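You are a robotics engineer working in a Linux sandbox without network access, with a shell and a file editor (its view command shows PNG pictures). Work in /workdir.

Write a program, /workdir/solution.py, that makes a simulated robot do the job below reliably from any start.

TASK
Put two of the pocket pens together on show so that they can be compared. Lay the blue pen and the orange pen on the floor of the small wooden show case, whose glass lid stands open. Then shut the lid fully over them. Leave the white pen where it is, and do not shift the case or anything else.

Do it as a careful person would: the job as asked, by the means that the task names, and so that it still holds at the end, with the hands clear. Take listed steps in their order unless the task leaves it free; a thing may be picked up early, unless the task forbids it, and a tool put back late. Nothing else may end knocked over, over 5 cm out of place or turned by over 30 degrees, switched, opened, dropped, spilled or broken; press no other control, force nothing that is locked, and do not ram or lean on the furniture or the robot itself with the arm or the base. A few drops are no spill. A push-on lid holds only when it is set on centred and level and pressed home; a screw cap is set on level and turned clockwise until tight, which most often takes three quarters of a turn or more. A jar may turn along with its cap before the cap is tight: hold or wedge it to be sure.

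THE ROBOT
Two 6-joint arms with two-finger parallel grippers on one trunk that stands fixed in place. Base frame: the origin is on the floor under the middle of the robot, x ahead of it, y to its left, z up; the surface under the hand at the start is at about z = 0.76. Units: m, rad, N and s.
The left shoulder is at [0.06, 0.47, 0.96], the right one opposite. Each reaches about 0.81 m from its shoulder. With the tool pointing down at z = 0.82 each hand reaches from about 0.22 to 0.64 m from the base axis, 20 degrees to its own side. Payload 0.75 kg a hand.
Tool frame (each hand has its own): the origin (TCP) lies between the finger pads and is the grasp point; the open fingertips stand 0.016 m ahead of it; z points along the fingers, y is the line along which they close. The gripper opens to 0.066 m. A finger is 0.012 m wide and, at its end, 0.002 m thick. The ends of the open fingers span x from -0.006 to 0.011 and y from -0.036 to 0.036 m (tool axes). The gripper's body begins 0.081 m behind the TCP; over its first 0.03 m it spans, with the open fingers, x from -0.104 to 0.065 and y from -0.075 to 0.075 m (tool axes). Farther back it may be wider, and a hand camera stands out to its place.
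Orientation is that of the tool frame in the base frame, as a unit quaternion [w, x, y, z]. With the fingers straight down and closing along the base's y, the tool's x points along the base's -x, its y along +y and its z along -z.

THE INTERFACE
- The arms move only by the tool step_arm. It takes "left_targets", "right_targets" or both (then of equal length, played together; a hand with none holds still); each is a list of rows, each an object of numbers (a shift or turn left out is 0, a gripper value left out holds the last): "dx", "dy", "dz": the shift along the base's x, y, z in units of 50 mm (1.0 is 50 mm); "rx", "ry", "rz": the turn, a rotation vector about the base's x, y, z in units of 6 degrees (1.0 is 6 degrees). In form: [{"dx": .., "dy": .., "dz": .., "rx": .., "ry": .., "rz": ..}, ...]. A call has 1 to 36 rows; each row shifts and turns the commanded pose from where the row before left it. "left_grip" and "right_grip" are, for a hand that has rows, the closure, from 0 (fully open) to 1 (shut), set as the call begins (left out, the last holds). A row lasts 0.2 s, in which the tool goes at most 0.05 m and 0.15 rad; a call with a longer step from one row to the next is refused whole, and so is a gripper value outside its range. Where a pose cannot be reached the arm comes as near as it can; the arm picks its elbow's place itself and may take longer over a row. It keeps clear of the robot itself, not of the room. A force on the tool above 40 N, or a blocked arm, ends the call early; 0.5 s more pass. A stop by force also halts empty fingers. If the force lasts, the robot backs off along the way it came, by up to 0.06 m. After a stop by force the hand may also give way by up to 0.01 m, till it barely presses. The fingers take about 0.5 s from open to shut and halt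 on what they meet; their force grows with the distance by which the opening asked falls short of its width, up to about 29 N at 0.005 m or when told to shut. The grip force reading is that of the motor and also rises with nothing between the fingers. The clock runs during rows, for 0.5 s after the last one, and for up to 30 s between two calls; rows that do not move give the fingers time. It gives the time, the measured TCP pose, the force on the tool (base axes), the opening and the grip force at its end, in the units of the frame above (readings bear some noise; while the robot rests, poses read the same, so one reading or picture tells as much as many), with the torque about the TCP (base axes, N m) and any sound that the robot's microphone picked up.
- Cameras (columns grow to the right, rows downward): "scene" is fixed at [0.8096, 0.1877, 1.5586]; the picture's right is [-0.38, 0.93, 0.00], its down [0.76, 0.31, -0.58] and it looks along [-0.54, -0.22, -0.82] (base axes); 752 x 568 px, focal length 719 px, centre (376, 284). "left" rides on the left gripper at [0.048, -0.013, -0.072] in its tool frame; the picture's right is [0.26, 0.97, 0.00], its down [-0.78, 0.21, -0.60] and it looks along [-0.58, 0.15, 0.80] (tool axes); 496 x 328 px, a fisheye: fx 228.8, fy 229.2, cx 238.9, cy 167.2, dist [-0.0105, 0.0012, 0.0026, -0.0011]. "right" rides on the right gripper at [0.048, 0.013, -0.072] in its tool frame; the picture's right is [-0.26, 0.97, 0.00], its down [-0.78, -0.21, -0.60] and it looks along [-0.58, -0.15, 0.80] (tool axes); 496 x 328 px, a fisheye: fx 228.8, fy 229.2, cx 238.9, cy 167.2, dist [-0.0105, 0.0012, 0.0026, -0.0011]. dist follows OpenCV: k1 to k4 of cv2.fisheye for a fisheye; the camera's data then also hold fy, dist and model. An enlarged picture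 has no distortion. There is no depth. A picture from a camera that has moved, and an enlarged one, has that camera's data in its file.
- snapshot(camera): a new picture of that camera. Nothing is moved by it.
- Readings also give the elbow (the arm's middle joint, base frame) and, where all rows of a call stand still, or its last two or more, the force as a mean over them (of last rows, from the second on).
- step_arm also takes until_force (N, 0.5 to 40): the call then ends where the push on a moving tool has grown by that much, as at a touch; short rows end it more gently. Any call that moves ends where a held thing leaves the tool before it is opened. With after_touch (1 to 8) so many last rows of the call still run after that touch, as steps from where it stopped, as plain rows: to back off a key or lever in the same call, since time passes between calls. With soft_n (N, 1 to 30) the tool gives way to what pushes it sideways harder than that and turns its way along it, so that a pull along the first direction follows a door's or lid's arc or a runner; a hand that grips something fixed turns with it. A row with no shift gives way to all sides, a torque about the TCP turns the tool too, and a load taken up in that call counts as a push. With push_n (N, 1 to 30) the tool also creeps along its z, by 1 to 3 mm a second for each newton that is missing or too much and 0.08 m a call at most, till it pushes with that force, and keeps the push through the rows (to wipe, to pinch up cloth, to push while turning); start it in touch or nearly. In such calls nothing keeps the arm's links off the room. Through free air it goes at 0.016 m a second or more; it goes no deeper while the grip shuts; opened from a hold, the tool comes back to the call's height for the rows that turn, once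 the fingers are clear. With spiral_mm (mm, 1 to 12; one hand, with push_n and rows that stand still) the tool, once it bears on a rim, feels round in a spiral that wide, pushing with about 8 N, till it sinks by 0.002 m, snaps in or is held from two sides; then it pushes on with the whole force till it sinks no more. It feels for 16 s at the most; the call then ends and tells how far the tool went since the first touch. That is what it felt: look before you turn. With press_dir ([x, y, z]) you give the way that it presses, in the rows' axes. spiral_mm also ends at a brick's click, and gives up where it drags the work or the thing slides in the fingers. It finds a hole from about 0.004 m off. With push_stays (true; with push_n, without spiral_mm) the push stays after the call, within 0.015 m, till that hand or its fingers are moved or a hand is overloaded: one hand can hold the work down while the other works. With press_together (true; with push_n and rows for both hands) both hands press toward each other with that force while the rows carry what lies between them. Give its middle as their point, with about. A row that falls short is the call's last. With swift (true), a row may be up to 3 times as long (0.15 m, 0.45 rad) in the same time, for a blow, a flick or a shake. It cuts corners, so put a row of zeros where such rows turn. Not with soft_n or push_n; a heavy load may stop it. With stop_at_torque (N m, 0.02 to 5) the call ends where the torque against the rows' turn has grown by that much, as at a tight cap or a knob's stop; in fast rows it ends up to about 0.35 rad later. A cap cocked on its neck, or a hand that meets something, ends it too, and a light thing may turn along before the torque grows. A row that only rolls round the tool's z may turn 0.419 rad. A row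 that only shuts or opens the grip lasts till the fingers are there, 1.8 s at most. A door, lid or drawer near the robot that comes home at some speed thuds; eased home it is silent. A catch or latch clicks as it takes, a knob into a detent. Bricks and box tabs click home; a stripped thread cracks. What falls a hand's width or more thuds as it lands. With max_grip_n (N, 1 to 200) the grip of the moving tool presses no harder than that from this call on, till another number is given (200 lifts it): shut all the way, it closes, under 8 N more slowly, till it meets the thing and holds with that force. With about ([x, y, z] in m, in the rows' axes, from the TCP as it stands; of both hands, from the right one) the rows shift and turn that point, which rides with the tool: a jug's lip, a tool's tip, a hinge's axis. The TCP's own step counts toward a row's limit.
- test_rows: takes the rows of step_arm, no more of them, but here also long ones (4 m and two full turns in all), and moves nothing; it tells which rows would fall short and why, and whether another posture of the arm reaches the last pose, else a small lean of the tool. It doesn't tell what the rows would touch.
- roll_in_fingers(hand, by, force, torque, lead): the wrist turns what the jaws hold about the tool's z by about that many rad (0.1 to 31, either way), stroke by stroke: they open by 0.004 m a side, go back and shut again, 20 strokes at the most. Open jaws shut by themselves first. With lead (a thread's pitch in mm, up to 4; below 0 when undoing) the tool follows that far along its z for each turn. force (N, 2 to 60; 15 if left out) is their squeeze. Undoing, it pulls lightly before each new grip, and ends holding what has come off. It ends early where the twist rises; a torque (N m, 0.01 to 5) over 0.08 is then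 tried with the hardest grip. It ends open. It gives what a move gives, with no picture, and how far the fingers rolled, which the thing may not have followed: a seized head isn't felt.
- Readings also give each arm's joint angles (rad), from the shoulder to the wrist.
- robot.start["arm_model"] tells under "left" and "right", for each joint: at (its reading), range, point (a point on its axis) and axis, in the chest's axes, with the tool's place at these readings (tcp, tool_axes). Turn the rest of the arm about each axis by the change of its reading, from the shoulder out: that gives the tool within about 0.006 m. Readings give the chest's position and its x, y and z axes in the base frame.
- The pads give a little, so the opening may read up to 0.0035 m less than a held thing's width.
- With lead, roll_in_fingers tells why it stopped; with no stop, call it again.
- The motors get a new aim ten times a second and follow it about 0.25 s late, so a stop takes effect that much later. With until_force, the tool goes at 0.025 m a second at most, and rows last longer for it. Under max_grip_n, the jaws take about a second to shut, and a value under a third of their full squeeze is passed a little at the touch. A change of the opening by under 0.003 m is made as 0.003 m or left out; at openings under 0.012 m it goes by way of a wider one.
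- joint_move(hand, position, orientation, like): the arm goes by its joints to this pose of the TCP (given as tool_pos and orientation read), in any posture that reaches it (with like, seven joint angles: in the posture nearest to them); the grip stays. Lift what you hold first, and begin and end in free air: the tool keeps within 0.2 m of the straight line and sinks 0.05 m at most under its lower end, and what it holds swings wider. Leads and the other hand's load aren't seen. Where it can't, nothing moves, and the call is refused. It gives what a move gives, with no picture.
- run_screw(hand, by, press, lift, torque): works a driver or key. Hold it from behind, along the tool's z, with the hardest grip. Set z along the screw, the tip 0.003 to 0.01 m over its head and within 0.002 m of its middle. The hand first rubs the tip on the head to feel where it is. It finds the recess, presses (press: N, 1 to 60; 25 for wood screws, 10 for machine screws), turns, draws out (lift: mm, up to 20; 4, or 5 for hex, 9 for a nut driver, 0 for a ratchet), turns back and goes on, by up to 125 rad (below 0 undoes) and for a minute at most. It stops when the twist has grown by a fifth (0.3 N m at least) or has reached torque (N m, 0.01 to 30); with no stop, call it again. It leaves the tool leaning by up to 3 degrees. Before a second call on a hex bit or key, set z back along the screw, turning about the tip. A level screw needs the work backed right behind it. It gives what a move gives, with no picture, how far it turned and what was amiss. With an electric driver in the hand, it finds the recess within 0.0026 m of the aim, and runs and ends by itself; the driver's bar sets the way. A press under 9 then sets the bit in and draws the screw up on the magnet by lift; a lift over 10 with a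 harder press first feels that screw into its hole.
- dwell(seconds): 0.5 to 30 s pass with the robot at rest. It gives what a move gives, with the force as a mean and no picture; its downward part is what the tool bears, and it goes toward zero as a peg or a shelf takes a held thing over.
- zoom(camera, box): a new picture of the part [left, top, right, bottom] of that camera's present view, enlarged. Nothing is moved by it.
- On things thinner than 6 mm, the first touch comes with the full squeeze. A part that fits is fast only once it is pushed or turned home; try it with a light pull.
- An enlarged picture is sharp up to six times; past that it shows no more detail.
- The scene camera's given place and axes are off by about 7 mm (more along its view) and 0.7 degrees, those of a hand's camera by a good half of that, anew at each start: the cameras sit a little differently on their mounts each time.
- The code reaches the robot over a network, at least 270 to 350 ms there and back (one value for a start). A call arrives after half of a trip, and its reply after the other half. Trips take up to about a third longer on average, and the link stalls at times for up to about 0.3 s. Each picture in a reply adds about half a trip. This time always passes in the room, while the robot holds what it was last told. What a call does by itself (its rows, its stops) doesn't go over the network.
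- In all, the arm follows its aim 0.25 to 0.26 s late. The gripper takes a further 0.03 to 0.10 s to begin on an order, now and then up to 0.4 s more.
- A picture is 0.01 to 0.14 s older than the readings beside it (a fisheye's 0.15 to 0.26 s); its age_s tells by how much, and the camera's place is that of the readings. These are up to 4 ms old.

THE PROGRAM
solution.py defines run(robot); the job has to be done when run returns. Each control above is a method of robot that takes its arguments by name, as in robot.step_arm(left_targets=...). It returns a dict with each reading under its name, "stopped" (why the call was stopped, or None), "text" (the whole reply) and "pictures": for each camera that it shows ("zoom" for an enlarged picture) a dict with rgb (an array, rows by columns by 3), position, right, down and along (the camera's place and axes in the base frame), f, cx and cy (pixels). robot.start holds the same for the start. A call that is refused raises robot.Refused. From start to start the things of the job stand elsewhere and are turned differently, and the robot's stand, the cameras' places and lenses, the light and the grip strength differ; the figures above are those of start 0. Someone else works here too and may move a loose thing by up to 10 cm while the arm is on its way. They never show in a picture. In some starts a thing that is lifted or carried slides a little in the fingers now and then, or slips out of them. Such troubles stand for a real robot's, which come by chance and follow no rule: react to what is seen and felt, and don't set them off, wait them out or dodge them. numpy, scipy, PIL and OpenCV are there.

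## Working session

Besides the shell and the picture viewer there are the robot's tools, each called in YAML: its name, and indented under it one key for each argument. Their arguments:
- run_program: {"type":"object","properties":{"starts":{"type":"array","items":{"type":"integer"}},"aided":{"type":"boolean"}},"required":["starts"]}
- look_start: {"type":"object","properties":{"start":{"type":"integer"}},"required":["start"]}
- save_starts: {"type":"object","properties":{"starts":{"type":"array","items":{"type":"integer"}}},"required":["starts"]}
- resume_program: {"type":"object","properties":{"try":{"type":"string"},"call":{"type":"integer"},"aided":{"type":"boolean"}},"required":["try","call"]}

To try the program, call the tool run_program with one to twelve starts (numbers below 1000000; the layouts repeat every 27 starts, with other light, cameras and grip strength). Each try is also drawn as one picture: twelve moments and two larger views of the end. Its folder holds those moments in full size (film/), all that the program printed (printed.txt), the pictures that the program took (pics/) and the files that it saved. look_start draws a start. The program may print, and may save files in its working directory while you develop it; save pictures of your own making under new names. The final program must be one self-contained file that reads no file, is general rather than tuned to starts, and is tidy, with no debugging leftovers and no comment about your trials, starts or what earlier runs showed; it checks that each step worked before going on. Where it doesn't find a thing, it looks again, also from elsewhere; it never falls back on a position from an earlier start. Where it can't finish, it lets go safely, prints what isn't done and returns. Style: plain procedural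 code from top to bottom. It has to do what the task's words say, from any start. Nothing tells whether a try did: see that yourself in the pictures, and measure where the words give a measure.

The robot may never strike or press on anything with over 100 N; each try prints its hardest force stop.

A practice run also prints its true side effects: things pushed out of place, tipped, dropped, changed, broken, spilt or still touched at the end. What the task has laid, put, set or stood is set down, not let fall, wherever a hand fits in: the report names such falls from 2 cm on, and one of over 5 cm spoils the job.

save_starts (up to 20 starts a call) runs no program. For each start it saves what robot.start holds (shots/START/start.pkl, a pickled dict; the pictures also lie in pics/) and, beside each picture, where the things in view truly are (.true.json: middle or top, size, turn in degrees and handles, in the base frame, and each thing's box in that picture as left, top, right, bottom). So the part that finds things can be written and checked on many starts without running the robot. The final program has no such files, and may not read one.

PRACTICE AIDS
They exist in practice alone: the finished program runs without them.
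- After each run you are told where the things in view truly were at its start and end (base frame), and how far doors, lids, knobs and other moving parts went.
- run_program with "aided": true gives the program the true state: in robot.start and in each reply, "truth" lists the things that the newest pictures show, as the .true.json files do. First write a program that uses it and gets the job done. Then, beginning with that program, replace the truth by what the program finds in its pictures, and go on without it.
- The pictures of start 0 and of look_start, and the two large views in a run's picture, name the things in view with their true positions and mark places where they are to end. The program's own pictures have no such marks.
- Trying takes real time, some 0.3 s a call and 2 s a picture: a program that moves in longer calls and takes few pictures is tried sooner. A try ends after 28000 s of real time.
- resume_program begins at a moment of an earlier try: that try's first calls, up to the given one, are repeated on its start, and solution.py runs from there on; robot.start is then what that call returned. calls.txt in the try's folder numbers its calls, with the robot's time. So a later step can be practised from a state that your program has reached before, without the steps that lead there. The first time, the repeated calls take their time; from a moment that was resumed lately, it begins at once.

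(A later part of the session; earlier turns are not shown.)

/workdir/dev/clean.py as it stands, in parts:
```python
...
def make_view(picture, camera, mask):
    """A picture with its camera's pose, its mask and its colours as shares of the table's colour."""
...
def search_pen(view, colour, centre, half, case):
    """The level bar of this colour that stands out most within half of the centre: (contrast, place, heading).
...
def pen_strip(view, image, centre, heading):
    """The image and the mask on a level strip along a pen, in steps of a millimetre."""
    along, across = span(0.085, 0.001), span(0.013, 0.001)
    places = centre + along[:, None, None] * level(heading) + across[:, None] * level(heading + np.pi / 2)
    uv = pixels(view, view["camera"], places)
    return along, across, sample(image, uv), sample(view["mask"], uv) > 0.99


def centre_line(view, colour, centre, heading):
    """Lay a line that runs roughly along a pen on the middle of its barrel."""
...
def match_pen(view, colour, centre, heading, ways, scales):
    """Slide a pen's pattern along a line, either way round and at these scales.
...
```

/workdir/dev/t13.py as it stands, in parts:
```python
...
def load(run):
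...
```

run_program:
  starts: [154,158,135,136,137,138,139,140,141]

```text
start 154: the program ran to its end; ended at 243 s after 133 calls; force stops 0; side effects: none; picture: runs/026_start154/film.png
truly, at the start (base frame, m): blue slider pen middle [0.472, 0.243, 0.765], turned -80.0 degrees; show case floor top [0.38, 0.112, 0.766], turned -90.0 degrees; orange slider pen middle [0.455, -0.026, 0.765], turned -9.0 degrees; show case lid middle [0.451, 0.112, 0.843], turned to 100.0 degrees (shut 0.0, open 100.0); orange pen thumb slider middle [0.465, -0.027, 0.772], slid to 0.0 (shut 0.0, open 0.008); white pen thumb slider middle [0.388, 0.352, 0.772], slid to 0.0 (shut 0.0, open 0.008); show case middle [0.38, 0.112, 0.773], turned -90.0 degrees; blue pen thumb slider middle [0.474, 0.233, 0.772], slid to 0.0 (shut 0.0, open 0.008); white slider pen middle [0.378, 0.352, 0.765], turned 0.0 degrees; tare key middle [0.576, 0.416, 0.777], slid to -0.0 (shut 0.0, open 0.002); carabiner gate middle [0.556, -0.33, 0.767], turned to -0.0 degrees (shut 0.0, open 32.0); steel carabiner middle [0.569, -0.329, 0.767], turned -82.0 degrees; scale power key middle [0.58, 0.484, 0.777], slid to -0.0 (shut 0.0, open 0.002)
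truly, at the end (base frame, m): blue slider pen middle [0.368, 0.105, 0.771], turned -90.0 degrees; show case floor top [0.38, 0.112, 0.766], turned -90.0 degrees; orange slider pen middle [0.419, 0.111, 0.772], turned 91.0 degrees; show case lid middle [0.379, 0.112, 0.79], turned to -0.0 degrees (shut 0.0, open 100.0); white pen thumb slider middle [0.388, 0.352, 0.772], slid to 0.0 (shut 0.0, open 0.008); white slider pen middle [0.378, 0.352, 0.765], turned 0.0 degrees; capsule cap middle [0.57, -0.397, 0.802], turned -90.0 degrees; pill capsule middle [0.57, -0.397, 0.782], turned -90.0 degrees; tare key middle [0.576, 0.416, 0.777], slid to -0.0 (shut 0.0, open 0.002); steel carabiner middle [0.569, -0.329, 0.767], turned -82.0 degrees; show case middle [0.38, 0.112, 0.773], turned -90.0 degrees; yellow fob light middle [0.567, -0.439, 0.768], turned -29.0 degrees; blue pen thumb slider middle [0.368, 0.095, 0.778], slid to 0.0 (shut 0.0, open 0.008); scale power key middle [0.58, 0.484, 0.777], slid to -0.0 (shut 0.0, open 0.002); felt tray middle [0.615, -0.382, 0.768], turned -90.0 degrees; pocket scale middle [0.622, 0.448, 0.769], turned -93.0 degrees
truly, parts that move: show case lid turns from 0 (shut) to 100 (open) degrees: 100 at the start, -0 to 100 on the way, -0 at the end; orange pen thumb slider slides from 0 (shut) to 8 (open) mm: 0 at the start, 0 to 0 on the way, 0 at the end; white pen thumb slider slides from 0 (shut) to 8 (open) mm: 0 at the start, 0 to 0 on the way, 0 at the end; blue pen thumb slider slides from 0 (shut) to 8 (open) mm: 0 at the start, 0 to 0 on the way, 0 at the end; tare key slides from 0 (shut) to 2 (open) mm: -0 at the start, -0 to -0 on the way, -0 at the end; carabiner gate turns from 0 (shut) to 32 (open) degrees: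 -0 at the start, -0 to -0 on the way, -0 at the end; scale power key slides from 0 (shut) to 2 (open) mm: -0 at the start, -0 to -0 on the way, -0 at the end; lifting lever turns from 0 (shut) to 38 (open) degrees: -0 at the start, -0 to -0 on the way, -0 at the end
Trying again: the orange pen has shifted in the fingers
Both pens lie in the case and its lid is shut.

start 158: the program ran to its end; ended at 165 s after 88 calls; force stops 0; side effects: none; picture: runs/026_start158/film.png
truly, at the start (base frame, m): blue slider pen middle [0.368, 0.202, 0.765], turned -140.0 degrees; show case floor top [0.33, 0.027, 0.766], turned -90.0 degrees; orange slider pen middle [0.432, -0.13, 0.765], turned -74.0 degrees; show case lid middle [0.401, 0.027, 0.843], turned to 100.0 degrees (shut 0.0, open 100.0); blue pen thumb slider middle [0.36, 0.196, 0.772], slid to 0.0 (shut 0.0, open 0.008); white pen thumb slider middle [0.338, 0.267, 0.772], slid to 0.0 (shut 0.0, open 0.008); white slider pen middle [0.328, 0.267, 0.765], turned 0.0 degrees; show case middle [0.33, 0.027, 0.773], turned -90.0 degrees; orange pen thumb slider middle [0.435, -0.14, 0.772], slid to 0.0 (shut 0.0, open 0.008); carabiner gate middle [0.506, -0.28, 0.767], turned to -0.0 degrees (shut 0.0, open 32.0); steel carabiner middle [0.519, -0.279, 0.767], turned -82.0 degrees
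truly, at the end (base frame, m): blue slider pen middle [0.31, 0.029, 0.771], turned -90.0 degrees; show case floor top [0.33, 0.027, 0.766], turned -90.0 degrees; orange slider pen middle [0.351, 0.029, 0.771], turned -90.0 degrees; show case lid middle [0.329, 0.027, 0.79], turned to -0.0 degrees (shut 0.0, open 100.0); white pen thumb slider middle [0.338, 0.267, 0.772], slid to 0.0 (shut 0.0, open 0.008); white slider pen middle [0.328, 0.267, 0.765], turned 0.0 degrees; capsule cap middle [0.52, -0.347, 0.802], turned -90.0 degrees; pill capsule middle [0.52, -0.347, 0.782], turned -90.0 degrees; yellow fob light middle [0.517, -0.389, 0.768], turned -29.0 degrees; steel carabiner middle [0.519, -0.279, 0.767], turned -82.0 degrees; felt tray middle [0.565, -0.332, 0.768], turned -90.0 degrees; brass whistle middle [0.59, -0.4, 0.769], turned -6.0 degrees; test pad middle [0.562, -0.518, 0.764], turned -93.0 degrees; show case middle [0.33, 0.027, 0.773], turned -90.0 degrees; blue pen thumb slider middle [0.31, 0.019, 0.778], slid to 0.0 (shut 0.0, open 0.008); orange pen thumb slider middle [0.352, 0.018, 0.778], slid to 0.0 (shut 0.0, open 0.008)
truly, parts that move: show case lid turns from 0 (shut) to 100 (open) degrees: 100 at the start, -0 to 100 on the way, -0 at the end; blue pen thumb slider slides from 0 (shut) to 8 (open) mm: 0 at the start, 0 to 0 on the way, 0 at the end; white pen thumb slider slides from 0 (shut) to 8 (open) mm: 0 at the start, 0 to 0 on the way, 0 at the end; orange pen thumb slider slides from 0 (shut) to 8 (open) mm: 0 at the start, 0 to 0 on the way, 0 at the end; carabiner gate turns from 0 (shut) to 32 (open) degrees: -0 at the start, -0 to -0 on the way, -0 at the end; turntable key slides from 0 (shut) to 2 (open) mm: -0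 at the start, -0 to -0 on the way, -0 at the end
Both pens lie in the case and its lid is shut.

start 135: the program ran to its end; ended at 336 s after 202 calls; force stops 0; side effects: none; picture: runs/026_start135/film.png
truly, at the start (base frame, m): blue slider pen middle [0.48, 0.213, 0.765], turned 6.0 degrees; show case floor top [0.43, -0.06, 0.766], turned -90.0 degrees; orange slider pen middle [0.464, -0.201, 0.765], turned 125.0 degrees; show case lid middle [0.501, -0.06, 0.843], turned to 100.0 degrees (shut 0.0, open 100.0); white pen thumb slider middle [0.438, 0.18, 0.772], slid to 0.0 (shut 0.0, open 0.008); white slider pen middle [0.428, 0.18, 0.765], turned 0.0 degrees; show case middle [0.43, -0.06, 0.773], turned -90.0 degrees; blue pen thumb slider middle [0.49, 0.214, 0.772], slid to 0.0 (shut 0.0, open 0.008); orange pen thumb slider middle [0.458, -0.192, 0.772], slid to 0.0 (shut 0.0, open 0.008); steel carabiner middle [0.619, -0.379, 0.767], turned -82.0 degrees; capsule cap middle [0.62, -0.447, 0.802], turned -90.0 degrees; pill capsule middle [0.62, -0.447, 0.782], turned -90.0 degrees
truly, at the end (base frame, m): blue slider pen middle [0.413, -0.061, 0.771], turned -90.0 degrees; show case floor top [0.43, -0.06, 0.766], turned -90.0 degrees; orange slider pen middle [0.448, -0.057, 0.772], turned 92.0 degrees; show case lid middle [0.429, -0.06, 0.79], turned to -0.0 degrees (shut 0.0, open 100.0); white slider pen middle [0.428, 0.18, 0.765], turned 0.0 degrees; white pen thumb slider middle [0.438, 0.18, 0.772], slid to 0.0 (shut 0.0, open 0.008); capsule cap middle [0.62, -0.447, 0.802], turned -90.0 degrees; pill capsule middle [0.62, -0.447, 0.782], turned -90.0 degrees; steel carabiner middle [0.619,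 -0.379, 0.767], turned -82.0 degrees; tare key middle [0.626, 0.366, 0.777], slid to -0.0 (shut 0.0, open 0.002); blue pen thumb slider middle [0.413, -0.072, 0.778], slid to 0.0 (shut 0.0, open 0.008); yellow fob light middle [0.617, -0.489, 0.768], turned -29.0 degrees; show case middle [0.43, -0.06, 0.773], turned -90.0 degrees; felt tray middle [0.665, -0.432, 0.768], turned -90.0 degrees; pocket scale middle [0.672, 0.398, 0.769], turned -93.0 degrees
truly, parts that move: show case lid turns from 0 (shut) to 100 (open) degrees: 100 at the start, -0 to 100 on the way, -0 at the end; white pen thumb slider slides from 0 (shut) to 8 (open) mm: 0 at the start, 0 to 0 on the way, 0 at the end; blue pen thumb slider slides from 0 (shut) to 8 (open) mm: 0 at the start, 0 to 0 on the way, 0 at the end; orange pen thumb slider slides from 0 (shut) to 8 (open) mm: 0 at the start, 0 to 0 on the way, 0 at the end; tare key slides from 0 (shut) to 2 (open) mm: -0 at the start, -0 to -0 on the way, -0 at the end; lifting lever turns from 0 (shut) to 38 (open) degrees: -0 at the start, -0 to -0 on the way, -0 at the end; carabiner gate turns from 0 (shut) to 32 (open) degrees: -0 at the start, -0 to -0 on the way, -0 at the end
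Trying again: the right arm was stopped: stopped in row 4 (right hand): the held thing left the tool; the commanded pose is now the measured one
Both pens lie in the case and its lid is shut.

start 136: the program ran to its end; ended at 192 s after 103 calls; force stops 0; side effects: none; picture: runs/026_start136/film.png
truly, at the start (base frame, m): blue slider pen middle [0.353, 0.219, 0.765], turned 60.0 degrees; show case floor top [0.33, 0.061, 0.766], turned -90.0 degrees; orange slider pen middle [0.37, -0.157, 0.765], turned 27.0 degrees; show case lid middle [0.401, 0.061, 0.843], turned to 100.0 degrees (shut 0.0, open 100.0); blue pen thumb slider middle [0.358, 0.228, 0.772], slid to 0.0 (shut 0.0, open 0.008); white pen thumb slider middle [0.338, 0.301, 0.772], slid to 0.0 (shut 0.0, open 0.008); orange pen thumb slider middle [0.379, -0.152, 0.772], slid to 0.0 (shut 0.0, open 0.008); white slider pen middle [0.328, 0.301, 0.765], turned 0.0 degrees; show case middle [0.33, 0.061, 0.773], turned -90.0 degrees; capsule cap middle [0.52, -0.247, 0.802], turned -90.0 degrees; carabiner gate middle [0.506, -0.18, 0.767], turned to -0.0 degrees (shut 0.0, open 32.0); steel carabiner middle [0.519, -0.179, 0.767], turned -82.0 degrees; pill capsule middle [0.52, -0.247, 0.782], turned -90.0 degrees; yellow fob light middle [0.517, -0.289, 0.768], turned -29.0 degrees; fob light button middle [0.526, -0.294, 0.773], slid to -0.0 (shut 0.0, open 0.002); felt tray middle [0.565, -0.232, 0.768], turned -90.0 degrees
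truly, at the end (base frame, m): blue slider pen middle [0.314, 0.062, 0.771], turned 90.0 degrees; show case floor top [0.33, 0.061, 0.766], turned -90.0 degrees; orange slider pen middle [0.361, 0.061, 0.771], turned 87.0 degrees; show case lid middle [0.329, 0.061, 0.79], turned to -0.0 degrees (shut 0.0, open 100.0); white pen thumb slider middle [0.338, 0.301, 0.772], slid to 0.0 (shut 0.0, open 0.008); white slider pen middle [0.328, 0.301, 0.765], turned 0.0 degrees; capsule cap middle [0.52, -0.247, 0.802], turned -90.0 degrees; yellow fob light middle [0.517, -0.289, 0.768], turned -29.0 degrees; pill capsule middle [0.52, -0.247, 0.782], turned -90.0 degrees; test pad middle [0.562, -0.418, 0.764], turned -93.0 degrees; steel carabiner middle [0.519, -0.179, 0.767], turned -82.0 degrees; blue pen thumb slider middle [0.314, 0.072, 0.778], slid to 0.0 (shut 0.0, open 0.008); brass whistle middle [0.59, -0.299, 0.769], turned -6.0 degrees; felt tray middle [0.565, -0.232, 0.768], turned -90.0 degrees; orange pen thumb slider middle [0.361, 0.071, 0.778], slid to 0.0 (shut 0.0, open 0.008); show case middle [0.33, 0.061, 0.773], turned -90.0 degrees
truly, parts that move: show case lid turns from 0 (shut) to 100 (open) degrees: 100 at the start, -0 to 100 on the way, -0 at the end; blue pen thumb slider slides from 0 (shut) to 8 (open) mm: 0 at the start, 0 to 0 on the way, 0 at the end; white pen thumb slider slides from 0 (shut) to 8 (open) mm: 0 at the start, 0 to 0 on the way, 0 at the end; orange pen thumb slider slides from 0 (shut) to 8 (open) mm: 0 at the start, 0 to 0 on the way, 0 at the end; carabiner gate turns from 0 (shut) to 32 (open) degrees: -0 at the start, -0 to -0 on the way, -0 at the end; fob light button slides from 0 (shut) to 2 (open) mm: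 -0 at the start, -0 to -0 on the way, -0 at the end
Both pens lie in the case and its lid is shut.

start 137: the program ran to its end; ended at 163 s after 89 calls; force stops 0; side effects: none; picture: runs/026_start137/film.png
truly, at the start (base frame, m): blue slider pen middle [0.338, 0.166, 0.765], turned 24.0 degrees; show case floor top [0.38, 0.026, 0.766], turned -90.0 degrees; orange slider pen middle [0.482, -0.179, 0.765], turned -54.0 degrees; show case lid middle [0.451, 0.026, 0.843], turned to 100.0 degrees (shut 0.0, open 100.0); blue pen thumb slider middle [0.348, 0.17, 0.772], slid to 0.0 (shut 0.0, open 0.008); white pen thumb slider middle [0.388, 0.266, 0.772], slid to 0.0 (shut 0.0, open 0.008); white slider pen middle [0.378, 0.266, 0.765], turned 0.0 degrees; show case middle [0.38, 0.026, 0.773], turned -90.0 degrees; orange pen thumb slider middle [0.488, -0.188, 0.772], slid to 0.0 (shut 0.0, open 0.008); tare key middle [0.576, 0.216, 0.777], slid to -0.0 (shut 0.0, open 0.002); scale power key middle [0.58, 0.284, 0.777], slid to -0.0 (shut 0.0, open 0.002); pocket scale middle [0.622, 0.248, 0.769], turned -93.0 degrees
truly, at the end (base frame, m): blue slider pen middle [0.362, 0.028, 0.771], turned 89.0 degrees; show case floor top [0.38, 0.026, 0.766], turned -90.0 degrees; orange slider pen middle [0.411, 0.023, 0.771], turned -90.0 degrees; show case lid middle [0.379, 0.026, 0.79], turned to -0.0 degrees (shut 0.0, open 100.0); white pen thumb slider middle [0.388, 0.266, 0.772], slid to 0.0 (shut 0.0, open 0.008); white slider pen middle [0.378, 0.266, 0.765], turned 0.0 degrees; scale power key middle [0.58, 0.284, 0.777], slid to -0.0 (shut 0.0, open 0.002); tare key middle [0.576, 0.216, 0.777], slid to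 -0.0 (shut 0.0, open 0.002); steel carabiner middle [0.569, -0.529, 0.767], turned -82.0 degrees; capsule cap middle [0.57, -0.597, 0.802], turned -90.0 degrees; blue pen thumb slider middle [0.362, 0.038, 0.778], slid to 0.0 (shut 0.0, open 0.008); pocket scale middle [0.622, 0.248, 0.769], turned -93.0 degrees; pill capsule middle [0.57, -0.597, 0.782], turned -90.0 degrees; show case middle [0.38, 0.026, 0.773], turned -90.0 degrees; orange pen thumb slider middle [0.411, 0.013, 0.778], slid to 0.0 (shut 0.0, open 0.008)
truly, parts that move: show case lid turns from 0 (shut) to 100 (open) degrees: 100 at the start, -0 to 100 on the way, -0 at the end; blue pen thumb slider slides from 0 (shut) to 8 (open) mm: 0 at the start, 0 to 0 on the way, 0 at the end; white pen thumb slider slides from 0 (shut) to 8 (open) mm: 0 at the start, 0 to 0 on the way, 0 at the end; orange pen thumb slider slides from 0 (shut) to 8 (open) mm: 0 at the start, 0 to 0 on the way, 0 at the end; tare key slides from 0 (shut) to 2 (open) mm: -0 at the start, -0 to -0 on the way, -0 at the end; scale power key slides from 0 (shut) to 2 (open) mm: -0 at the start, -0 to -0 on the way, -0 at the end; carabiner gate turns from 0 (shut) to 32 (open) degrees: -0 at the start, -0 to -0 on the way, -0 at the end; contact arm turns from 0 (shut) to 78 (open) degrees: -0 at the start, -0 to -0 on the way, -0 at the end
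Both pens lie in the case and its lid is shut.

start 138: the program ran to its end; ended at 188 s after 99 calls; force stops 0; side effects: none; picture: runs/026_start138/film.png
truly, at the start (base frame, m): blue slider pen middle [0.531, 0.163, 0.765], turned -6.0 degrees; show case floor top [0.478, 0.0, 0.766], turned -90.0 degrees; orange slider pen middle [0.44, -0.211, 0.765], turned -93.0 degrees; show case lid middle [0.549, 0.0, 0.843], turned to 100.0 degrees (shut 0.0, open 100.0); show case middle [0.478, 0.0, 0.773], turned -90.0 degrees
truly, at the end (base frame, m): blue slider pen middle [0.459, 0.001, 0.771], turned -90.0 degrees; show case floor top [0.478, 0.0, 0.766], turned -90.0 degrees; orange slider pen middle [0.498, -0.002, 0.771], turned -90.0 degrees; show case lid middle [0.477, 0.0, 0.79], turned to -0.0 degrees (shut 0.0, open 100.0); white slider pen middle [0.476, 0.24, 0.765], turned 0.0 degrees; white pen thumb slider middle [0.486, 0.24, 0.772], slid to 0.0 (shut 0.0, open 0.008)
truly, parts that move: show case lid turns from 0 (shut) to 100 (open) degrees: 100 at the start, -0 to 100 on the way, -0 at the end; blue pen thumb slider slides from 0 (shut) to 8 (open) mm: 0 at the start, 0 to 0 on the way, 0 at the end; white pen thumb slider slides from 0 (shut) to 8 (open) mm: 0 at the start, 0 to 0 on the way, 0 at the end; tare key slides from 0 (shut) to 2 (open) mm: -0 at the start, -0 to -0 on the way, -0 at the end; orange pen thumb slider slides from 0 (shut) to 8 (open) mm: 0 at the start, 0 to 0 on the way, 0 at the end
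Both pens lie in the case and its lid is shut.

start 139: the program ran to its end; ended at 154 s after 89 calls; force stops 0; side effects: none; picture: runs/026_start139/film.png
truly, at the start (base frame, m): blue slider pen middle [0.396, 0.118, 0.765], turned 153.0 degrees; show case floor top [0.43, -0.033, 0.766], turned -90.0 degrees; orange slider pen middle [0.341, -0.115, 0.765], turned -77.0 degrees; show case lid middle [0.501, -0.033, 0.843], turned to 100.0 degrees (shut 0.0, open 100.0); orange pen thumb slider middle [0.343, -0.125, 0.772], slid to 0.0 (shut 0.0, open 0.008); show case middle [0.43, -0.033, 0.773], turned -90.0 degrees; blue pen thumb slider middle [0.387, 0.123, 0.772], slid to 0.0 (shut 0.0, open 0.008); white slider pen middle [0.428, 0.207, 0.765], turned 0.0 degrees; white pen thumb slider middle [0.438, 0.207, 0.772], slid to 0.0 (shut 0.0, open 0.008)
truly, at the end (base frame, m): blue slider pen middle [0.411, -0.032, 0.771], turned 91.0 degrees; show case floor top [0.43, -0.033, 0.766], turned -90.0 degrees; orange slider pen middle [0.45, -0.033, 0.771], turned -89.0 degrees; show case lid middle [0.429, -0.033, 0.79], turned to -0.0 degrees (shut 0.0, open 100.0); white pen thumb slider middle [0.438, 0.207, 0.772], slid to 0.0 (shut 0.0, open 0.008); white slider pen middle [0.428, 0.207, 0.765], turned 0.0 degrees; orange pen thumb slider middle [0.45, -0.043, 0.778], slid to 0.0 (shut 0.0, open 0.008); blue pen thumb slider middle [0.411, -0.022, 0.778], slid to 0.0 (shut 0.0, open 0.008); show case middle [0.43, -0.033, 0.773], turned -90.0 degrees; steel carabiner middle [0.619, -0.579, 0.767], turned -82.0 degrees
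truly, parts that move: show case lid turns from 0 (shut) to 100 (open) degrees: 100 at the start, -0 to 100 on the way, -0 at the end; orange pen thumb slider slides from 0 (shut) to 8 (open) mm: 0 at the start, 0 to 0 on the way, 0 at the end; blue pen thumb slider slides from 0 (shut) to 8 (open) mm: 0 at the start, 0 to 0 on the way, 0 at the end; white pen thumb slider slides from 0 (shut) to 8 (open) mm: 0 at the start, 0 to 0 on the way, 0 at the end; caliper slider slides from 0 (shut) to 150 (open) mm: -0 at the start, -0 to -0 on the way, -0 at the end
Both pens lie in the case and its lid is shut.

start 140: the program ran to its end; ended at 165 s after 89 calls; force stops 0; side effects: none; picture: runs/026_start140/film.png
truly, at the start (base frame, m): blue slider pen middle [0.48, 0.142, 0.765], turned -114.0 degrees; show case floor top [0.38, -0.051, 0.766], turned -90.0 degrees; orange slider pen middle [0.345, -0.189, 0.765], turned -34.0 degrees; show case lid middle [0.451, -0.051, 0.843], turned to 100.0 degrees (shut 0.0, open 100.0); white pen thumb slider middle [0.388, 0.189, 0.772], slid to 0.0 (shut 0.0, open 0.008); white slider pen middle [0.378, 0.189, 0.765], turned 0.0 degrees; show case middle [0.38, -0.051, 0.773], turned -90.0 degrees; orange pen thumb slider middle [0.354, -0.195, 0.772], slid to 0.0 (shut 0.0, open 0.008)
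truly, at the end (base frame, m): blue slider pen middle [0.36, -0.048, 0.771], turned -90.0 degrees; show case floor top [0.38, -0.051, 0.766], turned -90.0 degrees; orange slider pen middle [0.408, -0.055, 0.771], turned -89.0 degrees; show case lid middle [0.379, -0.051, 0.79], turned to -0.0 degrees (shut 0.0, open 100.0); white slider pen middle [0.378, 0.189, 0.765], turned 0.0 degrees; capsule cap middle [0.57, -0.447, 0.802], turned -90.0 degrees; pill capsule middle [0.57, -0.447, 0.782], turned -90.0 degrees; steel carabiner middle [0.569, -0.379, 0.767], turned -82.0 degrees; yellow fob light middle [0.567, -0.489, 0.768], turned -29.0 degrees; fob light button middle [0.576, -0.494, 0.773], slid to -0.0 (shut 0.0, open 0.002); felt tray middle [0.615, -0.432, 0.768], turned -90.0 degrees; pocket scale middle [0.622, 0.398, 0.769], turned -93.0 degrees; orange pen thumb slider middle [0.408, -0.065, 0.778], slid to 0.0 (shut 0.0, open 0.008); blue pen thumb slider middle [0.36, -0.058, 0.778], slid to 0.0 (shut 0.0, open 0.008); show case middle [0.38, -0.051, 0.773], turned -90.0 degrees; brass whistle middle [0.64, -0.5, 0.769], turned -6.0 degrees
truly, parts that move: show case lid turns from 0 (shut) to 100 (open) degrees: 100 at the start, -0 to 100 on the way, -0 at the end; white pen thumb slider slides from 0 (shut) to 8 (open) mm: 0 at the start, 0 to 0 on the way, 0 at the end; orange pen thumb slider slides from 0 (shut) to 8 (open) mm: 0 at the start, 0 to 0 on the way, 0 at the end; carabiner gate turns from 0 (shut) to 32 (open) degrees: -0 at the start, -0 to -0 on the way, -0 at the end; fob light button slides from 0 (shut) to 2 (open) mm: -0 at the start, -0 to -0 on the way, -0 at the end; blue pen thumb slider slides from 0 (shut) to 8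 (open) mm: 0 at the start, 0 to 0 on the way, 0 at the end; scale power key slides from 0 (shut) to 2 (open) mm: -0 at the start, -0 to -0 on the way, -0 at the end; lifting lever turns from 0 (shut) to 38 (open) degrees: -0 at the start, -0 to -0 on the way, -0 at the end
Both pens lie in the case and its lid is shut.

start 141: the program ran to its end; ended at 167 s after 93 calls; force stops 0; side effects: none; picture: runs/026_start141/film.png
truly, at the start (base frame, m): blue slider pen middle [0.39, 0.194, 0.765], turned -11.0 degrees; show case floor top [0.38, -0.009, 0.766], turned -90.0 degrees; orange slider pen middle [0.372, -0.2, 0.765], turned 65.0 degrees; show case lid middle [0.451, -0.009, 0.843], turned to 100.0 degrees (shut 0.0, open 100.0); blue pen thumb slider middle [0.4, 0.192, 0.772], slid to 0.0 (shut 0.0, open 0.008); white pen thumb slider middle [0.388, 0.231, 0.772], slid to 0.0 (shut 0.0, open 0.008); show case middle [0.38, -0.009, 0.773], turned -90.0 degrees; white slider pen middle [0.378, 0.231, 0.765], turned 0.0 degrees; orange pen thumb slider middle [0.377, -0.19, 0.772], slid to 0.0 (shut 0.0, open 0.008); pocket scale middle [0.622, 0.348, 0.769], turned -93.0 degrees
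truly, at the end (base frame, m): blue slider pen middle [0.362, -0.004, 0.771], turned 90.0 degrees; show case floor top [0.38, -0.009, 0.766], turned -90.0 degrees; orange slider pen middle [0.407, -0.013, 0.771], turned 89.0 degrees; show case lid middle [0.379, -0.009, 0.79], turned to -0.0 degrees (shut 0.0, open 100.0); white pen thumb slider middle [0.388, 0.231, 0.772], slid to 0.0 (shut 0.0, open 0.008); white slider pen middle [0.378, 0.231, 0.765], turned 0.0 degrees; capsule cap middle [0.57, -0.497, 0.802], turned -90.0 degrees; steel carabiner middle [0.569, -0.429, 0.767], turned -82.0 degrees; pill capsule middle [0.57, -0.497, 0.782], turned -90.0 degrees; pocket scale middle [0.622, 0.348, 0.769], turned -93.0 degrees; yellow fob light middle [0.567, -0.539, 0.768], turned -29.0 degrees; felt tray middle [0.615, -0.482, 0.768], turned -90.0 degrees; show case middle [0.38, -0.009, 0.773], turned -90.0 degrees; orange pen thumb slider middle [0.407, -0.002, 0.778], slid to 0.0 (shut 0.0, open 0.008); blue pen thumb slider middle [0.362, 0.006, 0.778], slid to 0.0 (shut 0.0, open 0.008); brass whistle middle [0.64, -0.549, 0.769], turned -6.0 degrees
truly, parts that move: show case lid turns from 0 (shut) to 100 (open) degrees: 100 at the start, -0 to 100 on the way, -0 at the end; blue pen thumb slider slides from 0 (shut) to 8 (open) mm: 0 at the start, 0 to 0 on the way, 0 at the end; white pen thumb slider slides from 0 (shut) to 8 (open) mm: 0 at the start, 0 to 0 on the way, 0 at the end; orange pen thumb slider slides from 0 (shut) to 8 (open) mm: 0 at the start, 0 to 0 on the way, 0 at the end; tare key slides from 0 (shut) to 2 (open) mm: -0 at the start, -0 to -0 on the way, -0 at the end; lifting lever turns from 0 (shut) to 38 (open) degrees: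 -0 at the start, -0 to -0 on the way, -0 at the end; gauge zero key slides from 0 (shut) to 2 (open) mm: -0 at the start, -0 to -0 on the way, -0 at the end; carabiner gate turns from 0 (shut) to 32 (open) degrees: -0 at the start, -0 to -0 on the way, -0 at the end
Both pens lie in the case and its lid is shut.
```

View /workdir/runs/026_start135/film.png

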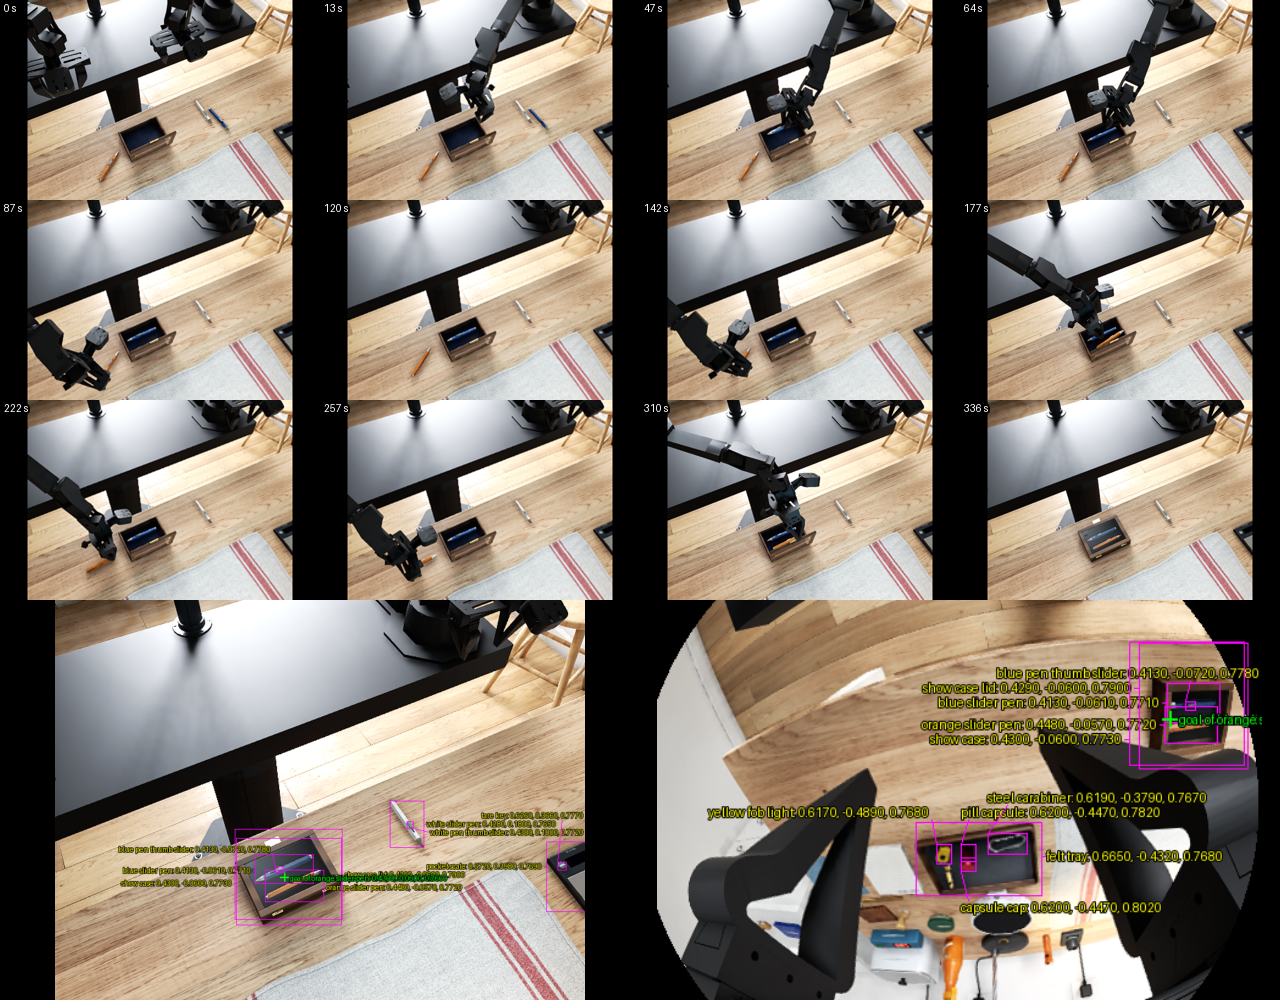

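```bash
cd /workdir && for s in 154 135; do ls runs/026_start$s/pics | grep png | grep -v scene | sed 's/.png//' | tr '\n' ' '; echo; done
```

```text
000_left 000_right 006_left 009_left 014_left 025_left 031_left 036_left 051_left 058_right 061_right 066_right 075_right 080_right 098_right 100_right 105_right 114_right 119_right 126_right 140_right 145_left 158_left 
000_left 000_right 006_left 010_left 016_left 026_left 029_left 035_left 050_left 055_right 058_right 064_right 072_right 075_right 087_right 090_right 093_right 096_right 102_right 106_right 112_right 127_right 162_right 164_right 169_right 172_right 177_right 184_right 187_right 193_right 197_right 201_right 214_right 229_right 
```

```bash
cd /workdir && python3 - <<'E'
import cv2,numpy as np
def im(s,n):
    a=cv2.imread(f'runs/026_start{s}/pics/{n}_right.png'); cv2.putText(a,f'{s} {n}',(5,320),0,0.7,(0,255,255),2); return a
rows=[[im(154,n) for n in('066','075','080')],[im(135,n) for n in('072','096','102')],[im(135,n) for n in('106','112','127')]]
cv2.imwrite('dev/m1.png',np.vstack([np.hstack(r) for r in rows]))
E
```

```text
(no output)
```

View /workdir/dev/m1.png

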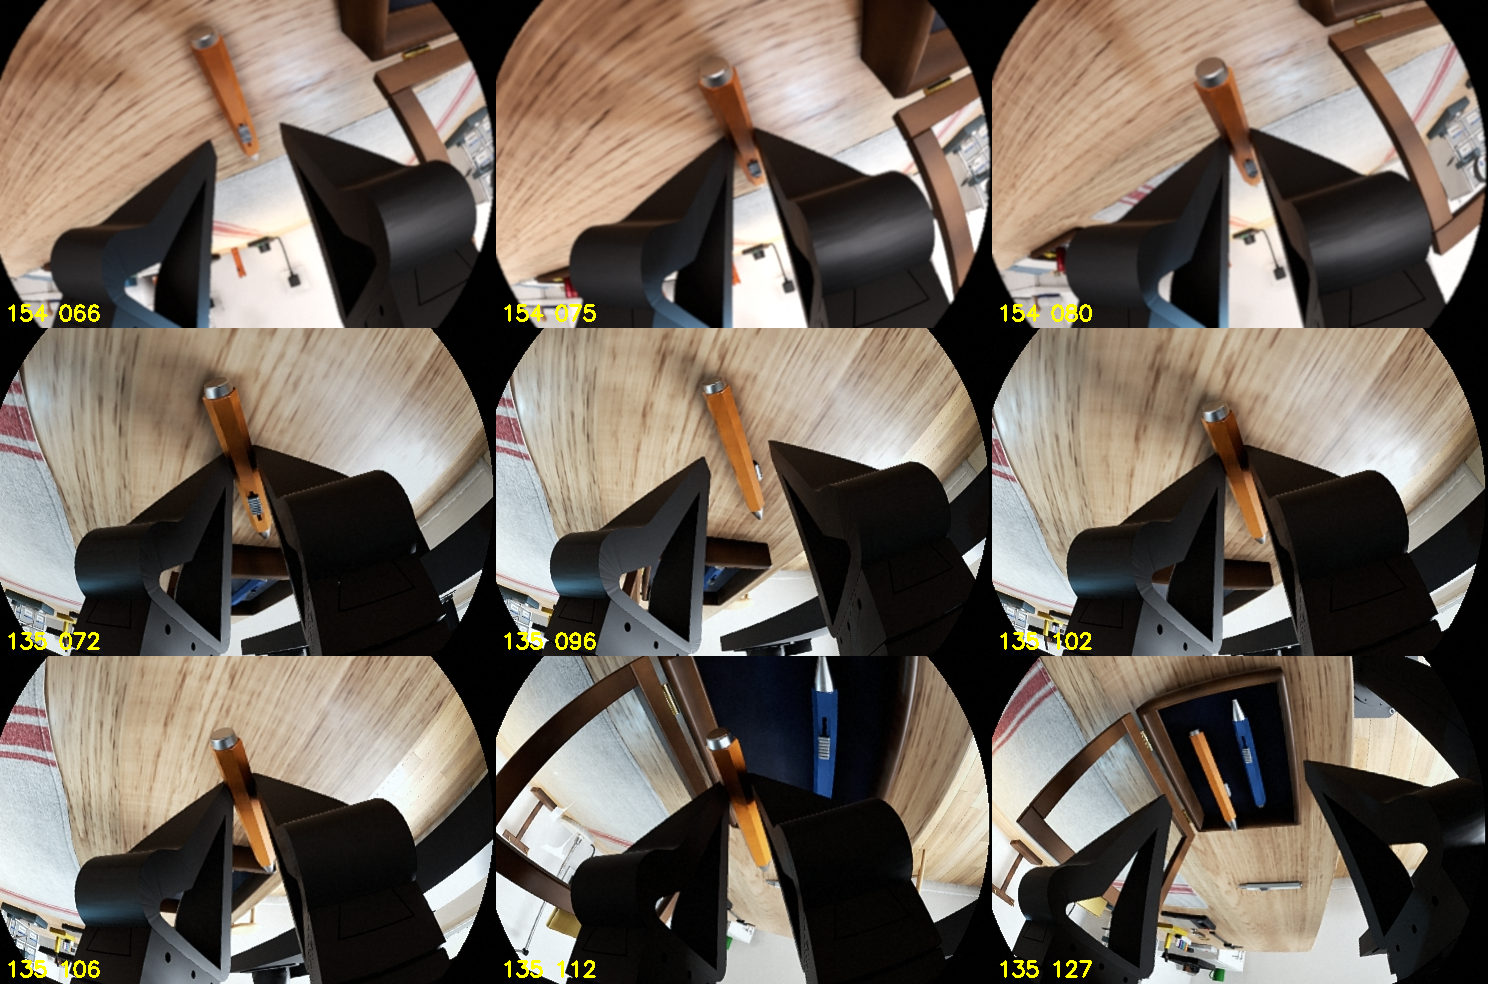

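```bash
cd /workdir && cat > dev/t48.py <<'E'
"""collect close views of pens with truth"""
import sys,pickle,numpy as np,glob
sys.path.insert(0,'dev'); import clean as S
out=[]
for f in sorted(glob.glob('runs/0*/views.pkl')):
    name=f.split('/')[1]
    if name<'010': continue
    V=pickle.load(open(f,'rb'))
    for i,v in enumerate(V):
        if v['tag'][0]!='look_for_pen' or not v['truth'] or 'show case' not in v['truth']: continue
        view=S.make_view(v['view'],v['view']['camera'],v['view']['mask']); best=None
        for c in S.COLOURS:
            t=v['truth'].get(c+' slider pen')
            if not t: continue
            p=np.array(t['centre'])-[*v['truth']['show case']['centre'][:2],S.TABLE]+v['case']['origin']
            d=np.linalg.norm(p-view['camera'][1])
            if best is None or d<best[0]: best=d,c,p,t
        if best is None or best[0]>0.23: continue
        d,c,p,t=best
        case=dict(v['case']); case.setdefault('lid',S.LID_OPEN)
        con,place,h=S.search_pen(view,c,p+0.003*S.UP,(0.03,0.03),case)
        if con<0.06: continue
        cl=S.centre_line(view,c,place,h)
        out.append(dict(name=name,i=i,colour=c,d=d,true=p,yaw=t['yaw'],tilt=t.get('tilt',0),line=cl,view={k:x for k,x in view.items() if k!='shares'}))
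pickle.dump(out,open('/tmp/t48.pkl','wb')); print(len(out))
E
python3 dev/t48.py && cat > dev/t49.py <<'E'
import sys,pickle,numpy as np,importlib
sys.path.insert(0,'dev'); import clean as S
D=pickle.load(open('/tmp/t48.pkl','rb')); R=[]
for d in D:
    view=S.make_view(d['view'],d['view']['camera'],d['view']['mask'])
    p=S.match_pen(view,d['colour'],*d['line'],[-1,1],np.arange(0.76,1.35,0.02))
    ok=np.cos(p['heading']-d['yaw']*S.DEG)>0; R.append((d['tilt'],d['d']<0.14,ok))
    if not ok and '-v' in sys.argv: print(d['name'],d['i'],d['colour'],round(d['d'],2),d['tilt'])
R=np.array(R)
for lo,hi in((0,30),(30,90),(90,181)):
    for near in(0,1):
        m=(R[:,0]>=lo)&(R[:,0]<hi)&(R[:,1]==near); print(lo,hi,'near' if near else 'far',m.sum(),'wrong',int((1-R[m,2]).sum()))
E
python3 dev/t49.py -v
```

```text
533
013_start12 9 blue 0.11 164
013_start12 12 blue 0.16 164
013_start12 19 blue 0.15 164
013_start12 21 blue 0.16 164
013_start12 22 blue 0.12 164
013_start12 23 blue 0.12 164
013_start12 26 blue 0.16 164
013_start12 28 blue 0.16 164
013_start12 30 blue 0.12 164
013_start12 31 blue 0.12 164
013_start12 36 blue 0.16 164
013_start12 38 blue 0.12 164
013_start12 42 blue 0.16 165
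013_start12 49 blue 0.15 165
013_start12 52 blue 0.12 165
013_start12 53 blue 0.12 165
013_start12 54 blue 0.12 165
013_start12 60 blue 0.12 165
013_start12 66 blue 0.16 165
013_start12 67 blue 0.12 165
013_start12 68 blue 0.12 165
013_start12 69 blue 0.12 165
013_start12 72 blue 0.15 165
013_start12 74 blue 0.15 165
013_start12 83 blue 0.11 165
013_start12 90 blue 0.11 166
013_start18 16 orange 0.09 165
013_start18 21 orange 0.14 166
013_start18 22 orange 0.14 166
013_start18 23 orange 0.14 166
013_start18 28 orange 0.17 112
013_start18 32 orange 0.12 112
013_start18 37 orange 0.16 112
016_start12 4 blue 0.17 112
016_start15 5 blue 0.19 112
016_start15 6 blue 0.2 112
016_start15 7 blue 0.13 112
016_start3 11 blue 0.17 119
016_start3 13 blue 0.19 119
016_start3 14 blue 0.12 119
016_start3 16 blue 0.16 119
016_start3 17 blue 0.19 119
016_start3 18 blue 0.11 119
016_start3 19 blue 0.12 119
017_start21 14 orange 0.11 116
017_start21 16 orange 0.11 116
024_start131 17 blue 0.12 112
024_start131 18 blue 0.13 112
024_start16 49 blue 0.18 112
024_start16 50 blue 0.19 112
024_start16 51 blue 0.13 112
024_start16 56 blue 0.17 112
024_start16 58 blue 0.18 112
024_start16 59 blue 0.12 112
024_start16 63 blue 0.19 112
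024_start16 64 blue 0.19 112
024_start16 65 blue 0.14 112
024_start26 56 orange 0.19 112
024_start26 58 orange 0.13 112
025_start0 11 blue 0.2 112
025_start0 12 blue 0.13 112
0 30 far 188 wrong 0
0 30 near 150 wrong 0
30 90 far 25 wrong 0
30 90 near 17 wrong 0
90 181 far 85 wrong 28
90 181 near 68 wrong 33
```

```bash
cd /workdir && cat > dev/t50.py <<'E'
import sys,pickle,numpy as np,cv2
sys.path.insert(0,'dev'); import clean as S
D=[d for d in pickle.load(open('/tmp/t48.pkl','rb')) if d['tilt']>=90]
seenk={}; tiles=[]
for d in D:
    k=(d['name'],d['colour'],d['d']<0.14); seenk[k]=seenk.get(k,0)+1
    if seenk[k]>1: continue
    view=S.make_view(d['view'],d['view']['camera'],d['view']['mask'])
    c,h=d['line']; p=S.match_pen(view,d['colour'],c,h,[-1,1],np.arange(0.76,1.35,0.02)); ok=np.cos(p['heading']-d['yaw']*S.DEG)>0
    h+=np.pi*(np.cos(h-d['yaw']*S.DEG)<0)
    im=np.stack([S.pen_strip(view,view['rgb'][...,k].astype(np.float32),c,h)[2] for k in(2,1,0)],-1); seen=S.pen_strip(view,view['mask'],c,h)[3]
    im[~seen]*=0.5; im=cv2.resize(im.transpose(1,0,2).astype(np.uint8),None,fx=2.8,fy=2.8,interpolation=cv2.INTER_CUBIC)
    cv2.putText(im,f"{d['name'][:3]}/{d['name'][9:]} {d['tilt']} d{d['d']:.2f} "+('ok' if ok else 'WRONG'),(2,12),0,0.42,(0,160,0) if ok else (0,0,255),1); tiles.append(np.pad(im,((2,2),(2,2),(0,0))))
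while len(tiles)%3: tiles.append(tiles[0]*0)
cv2.imwrite('dev/m1.png',np.vstack([np.hstack(tiles[i:i+3]) for i in range(0,len(tiles),3)])); print(len(tiles))
E
python3 dev/t50.py
```

```text
33
```

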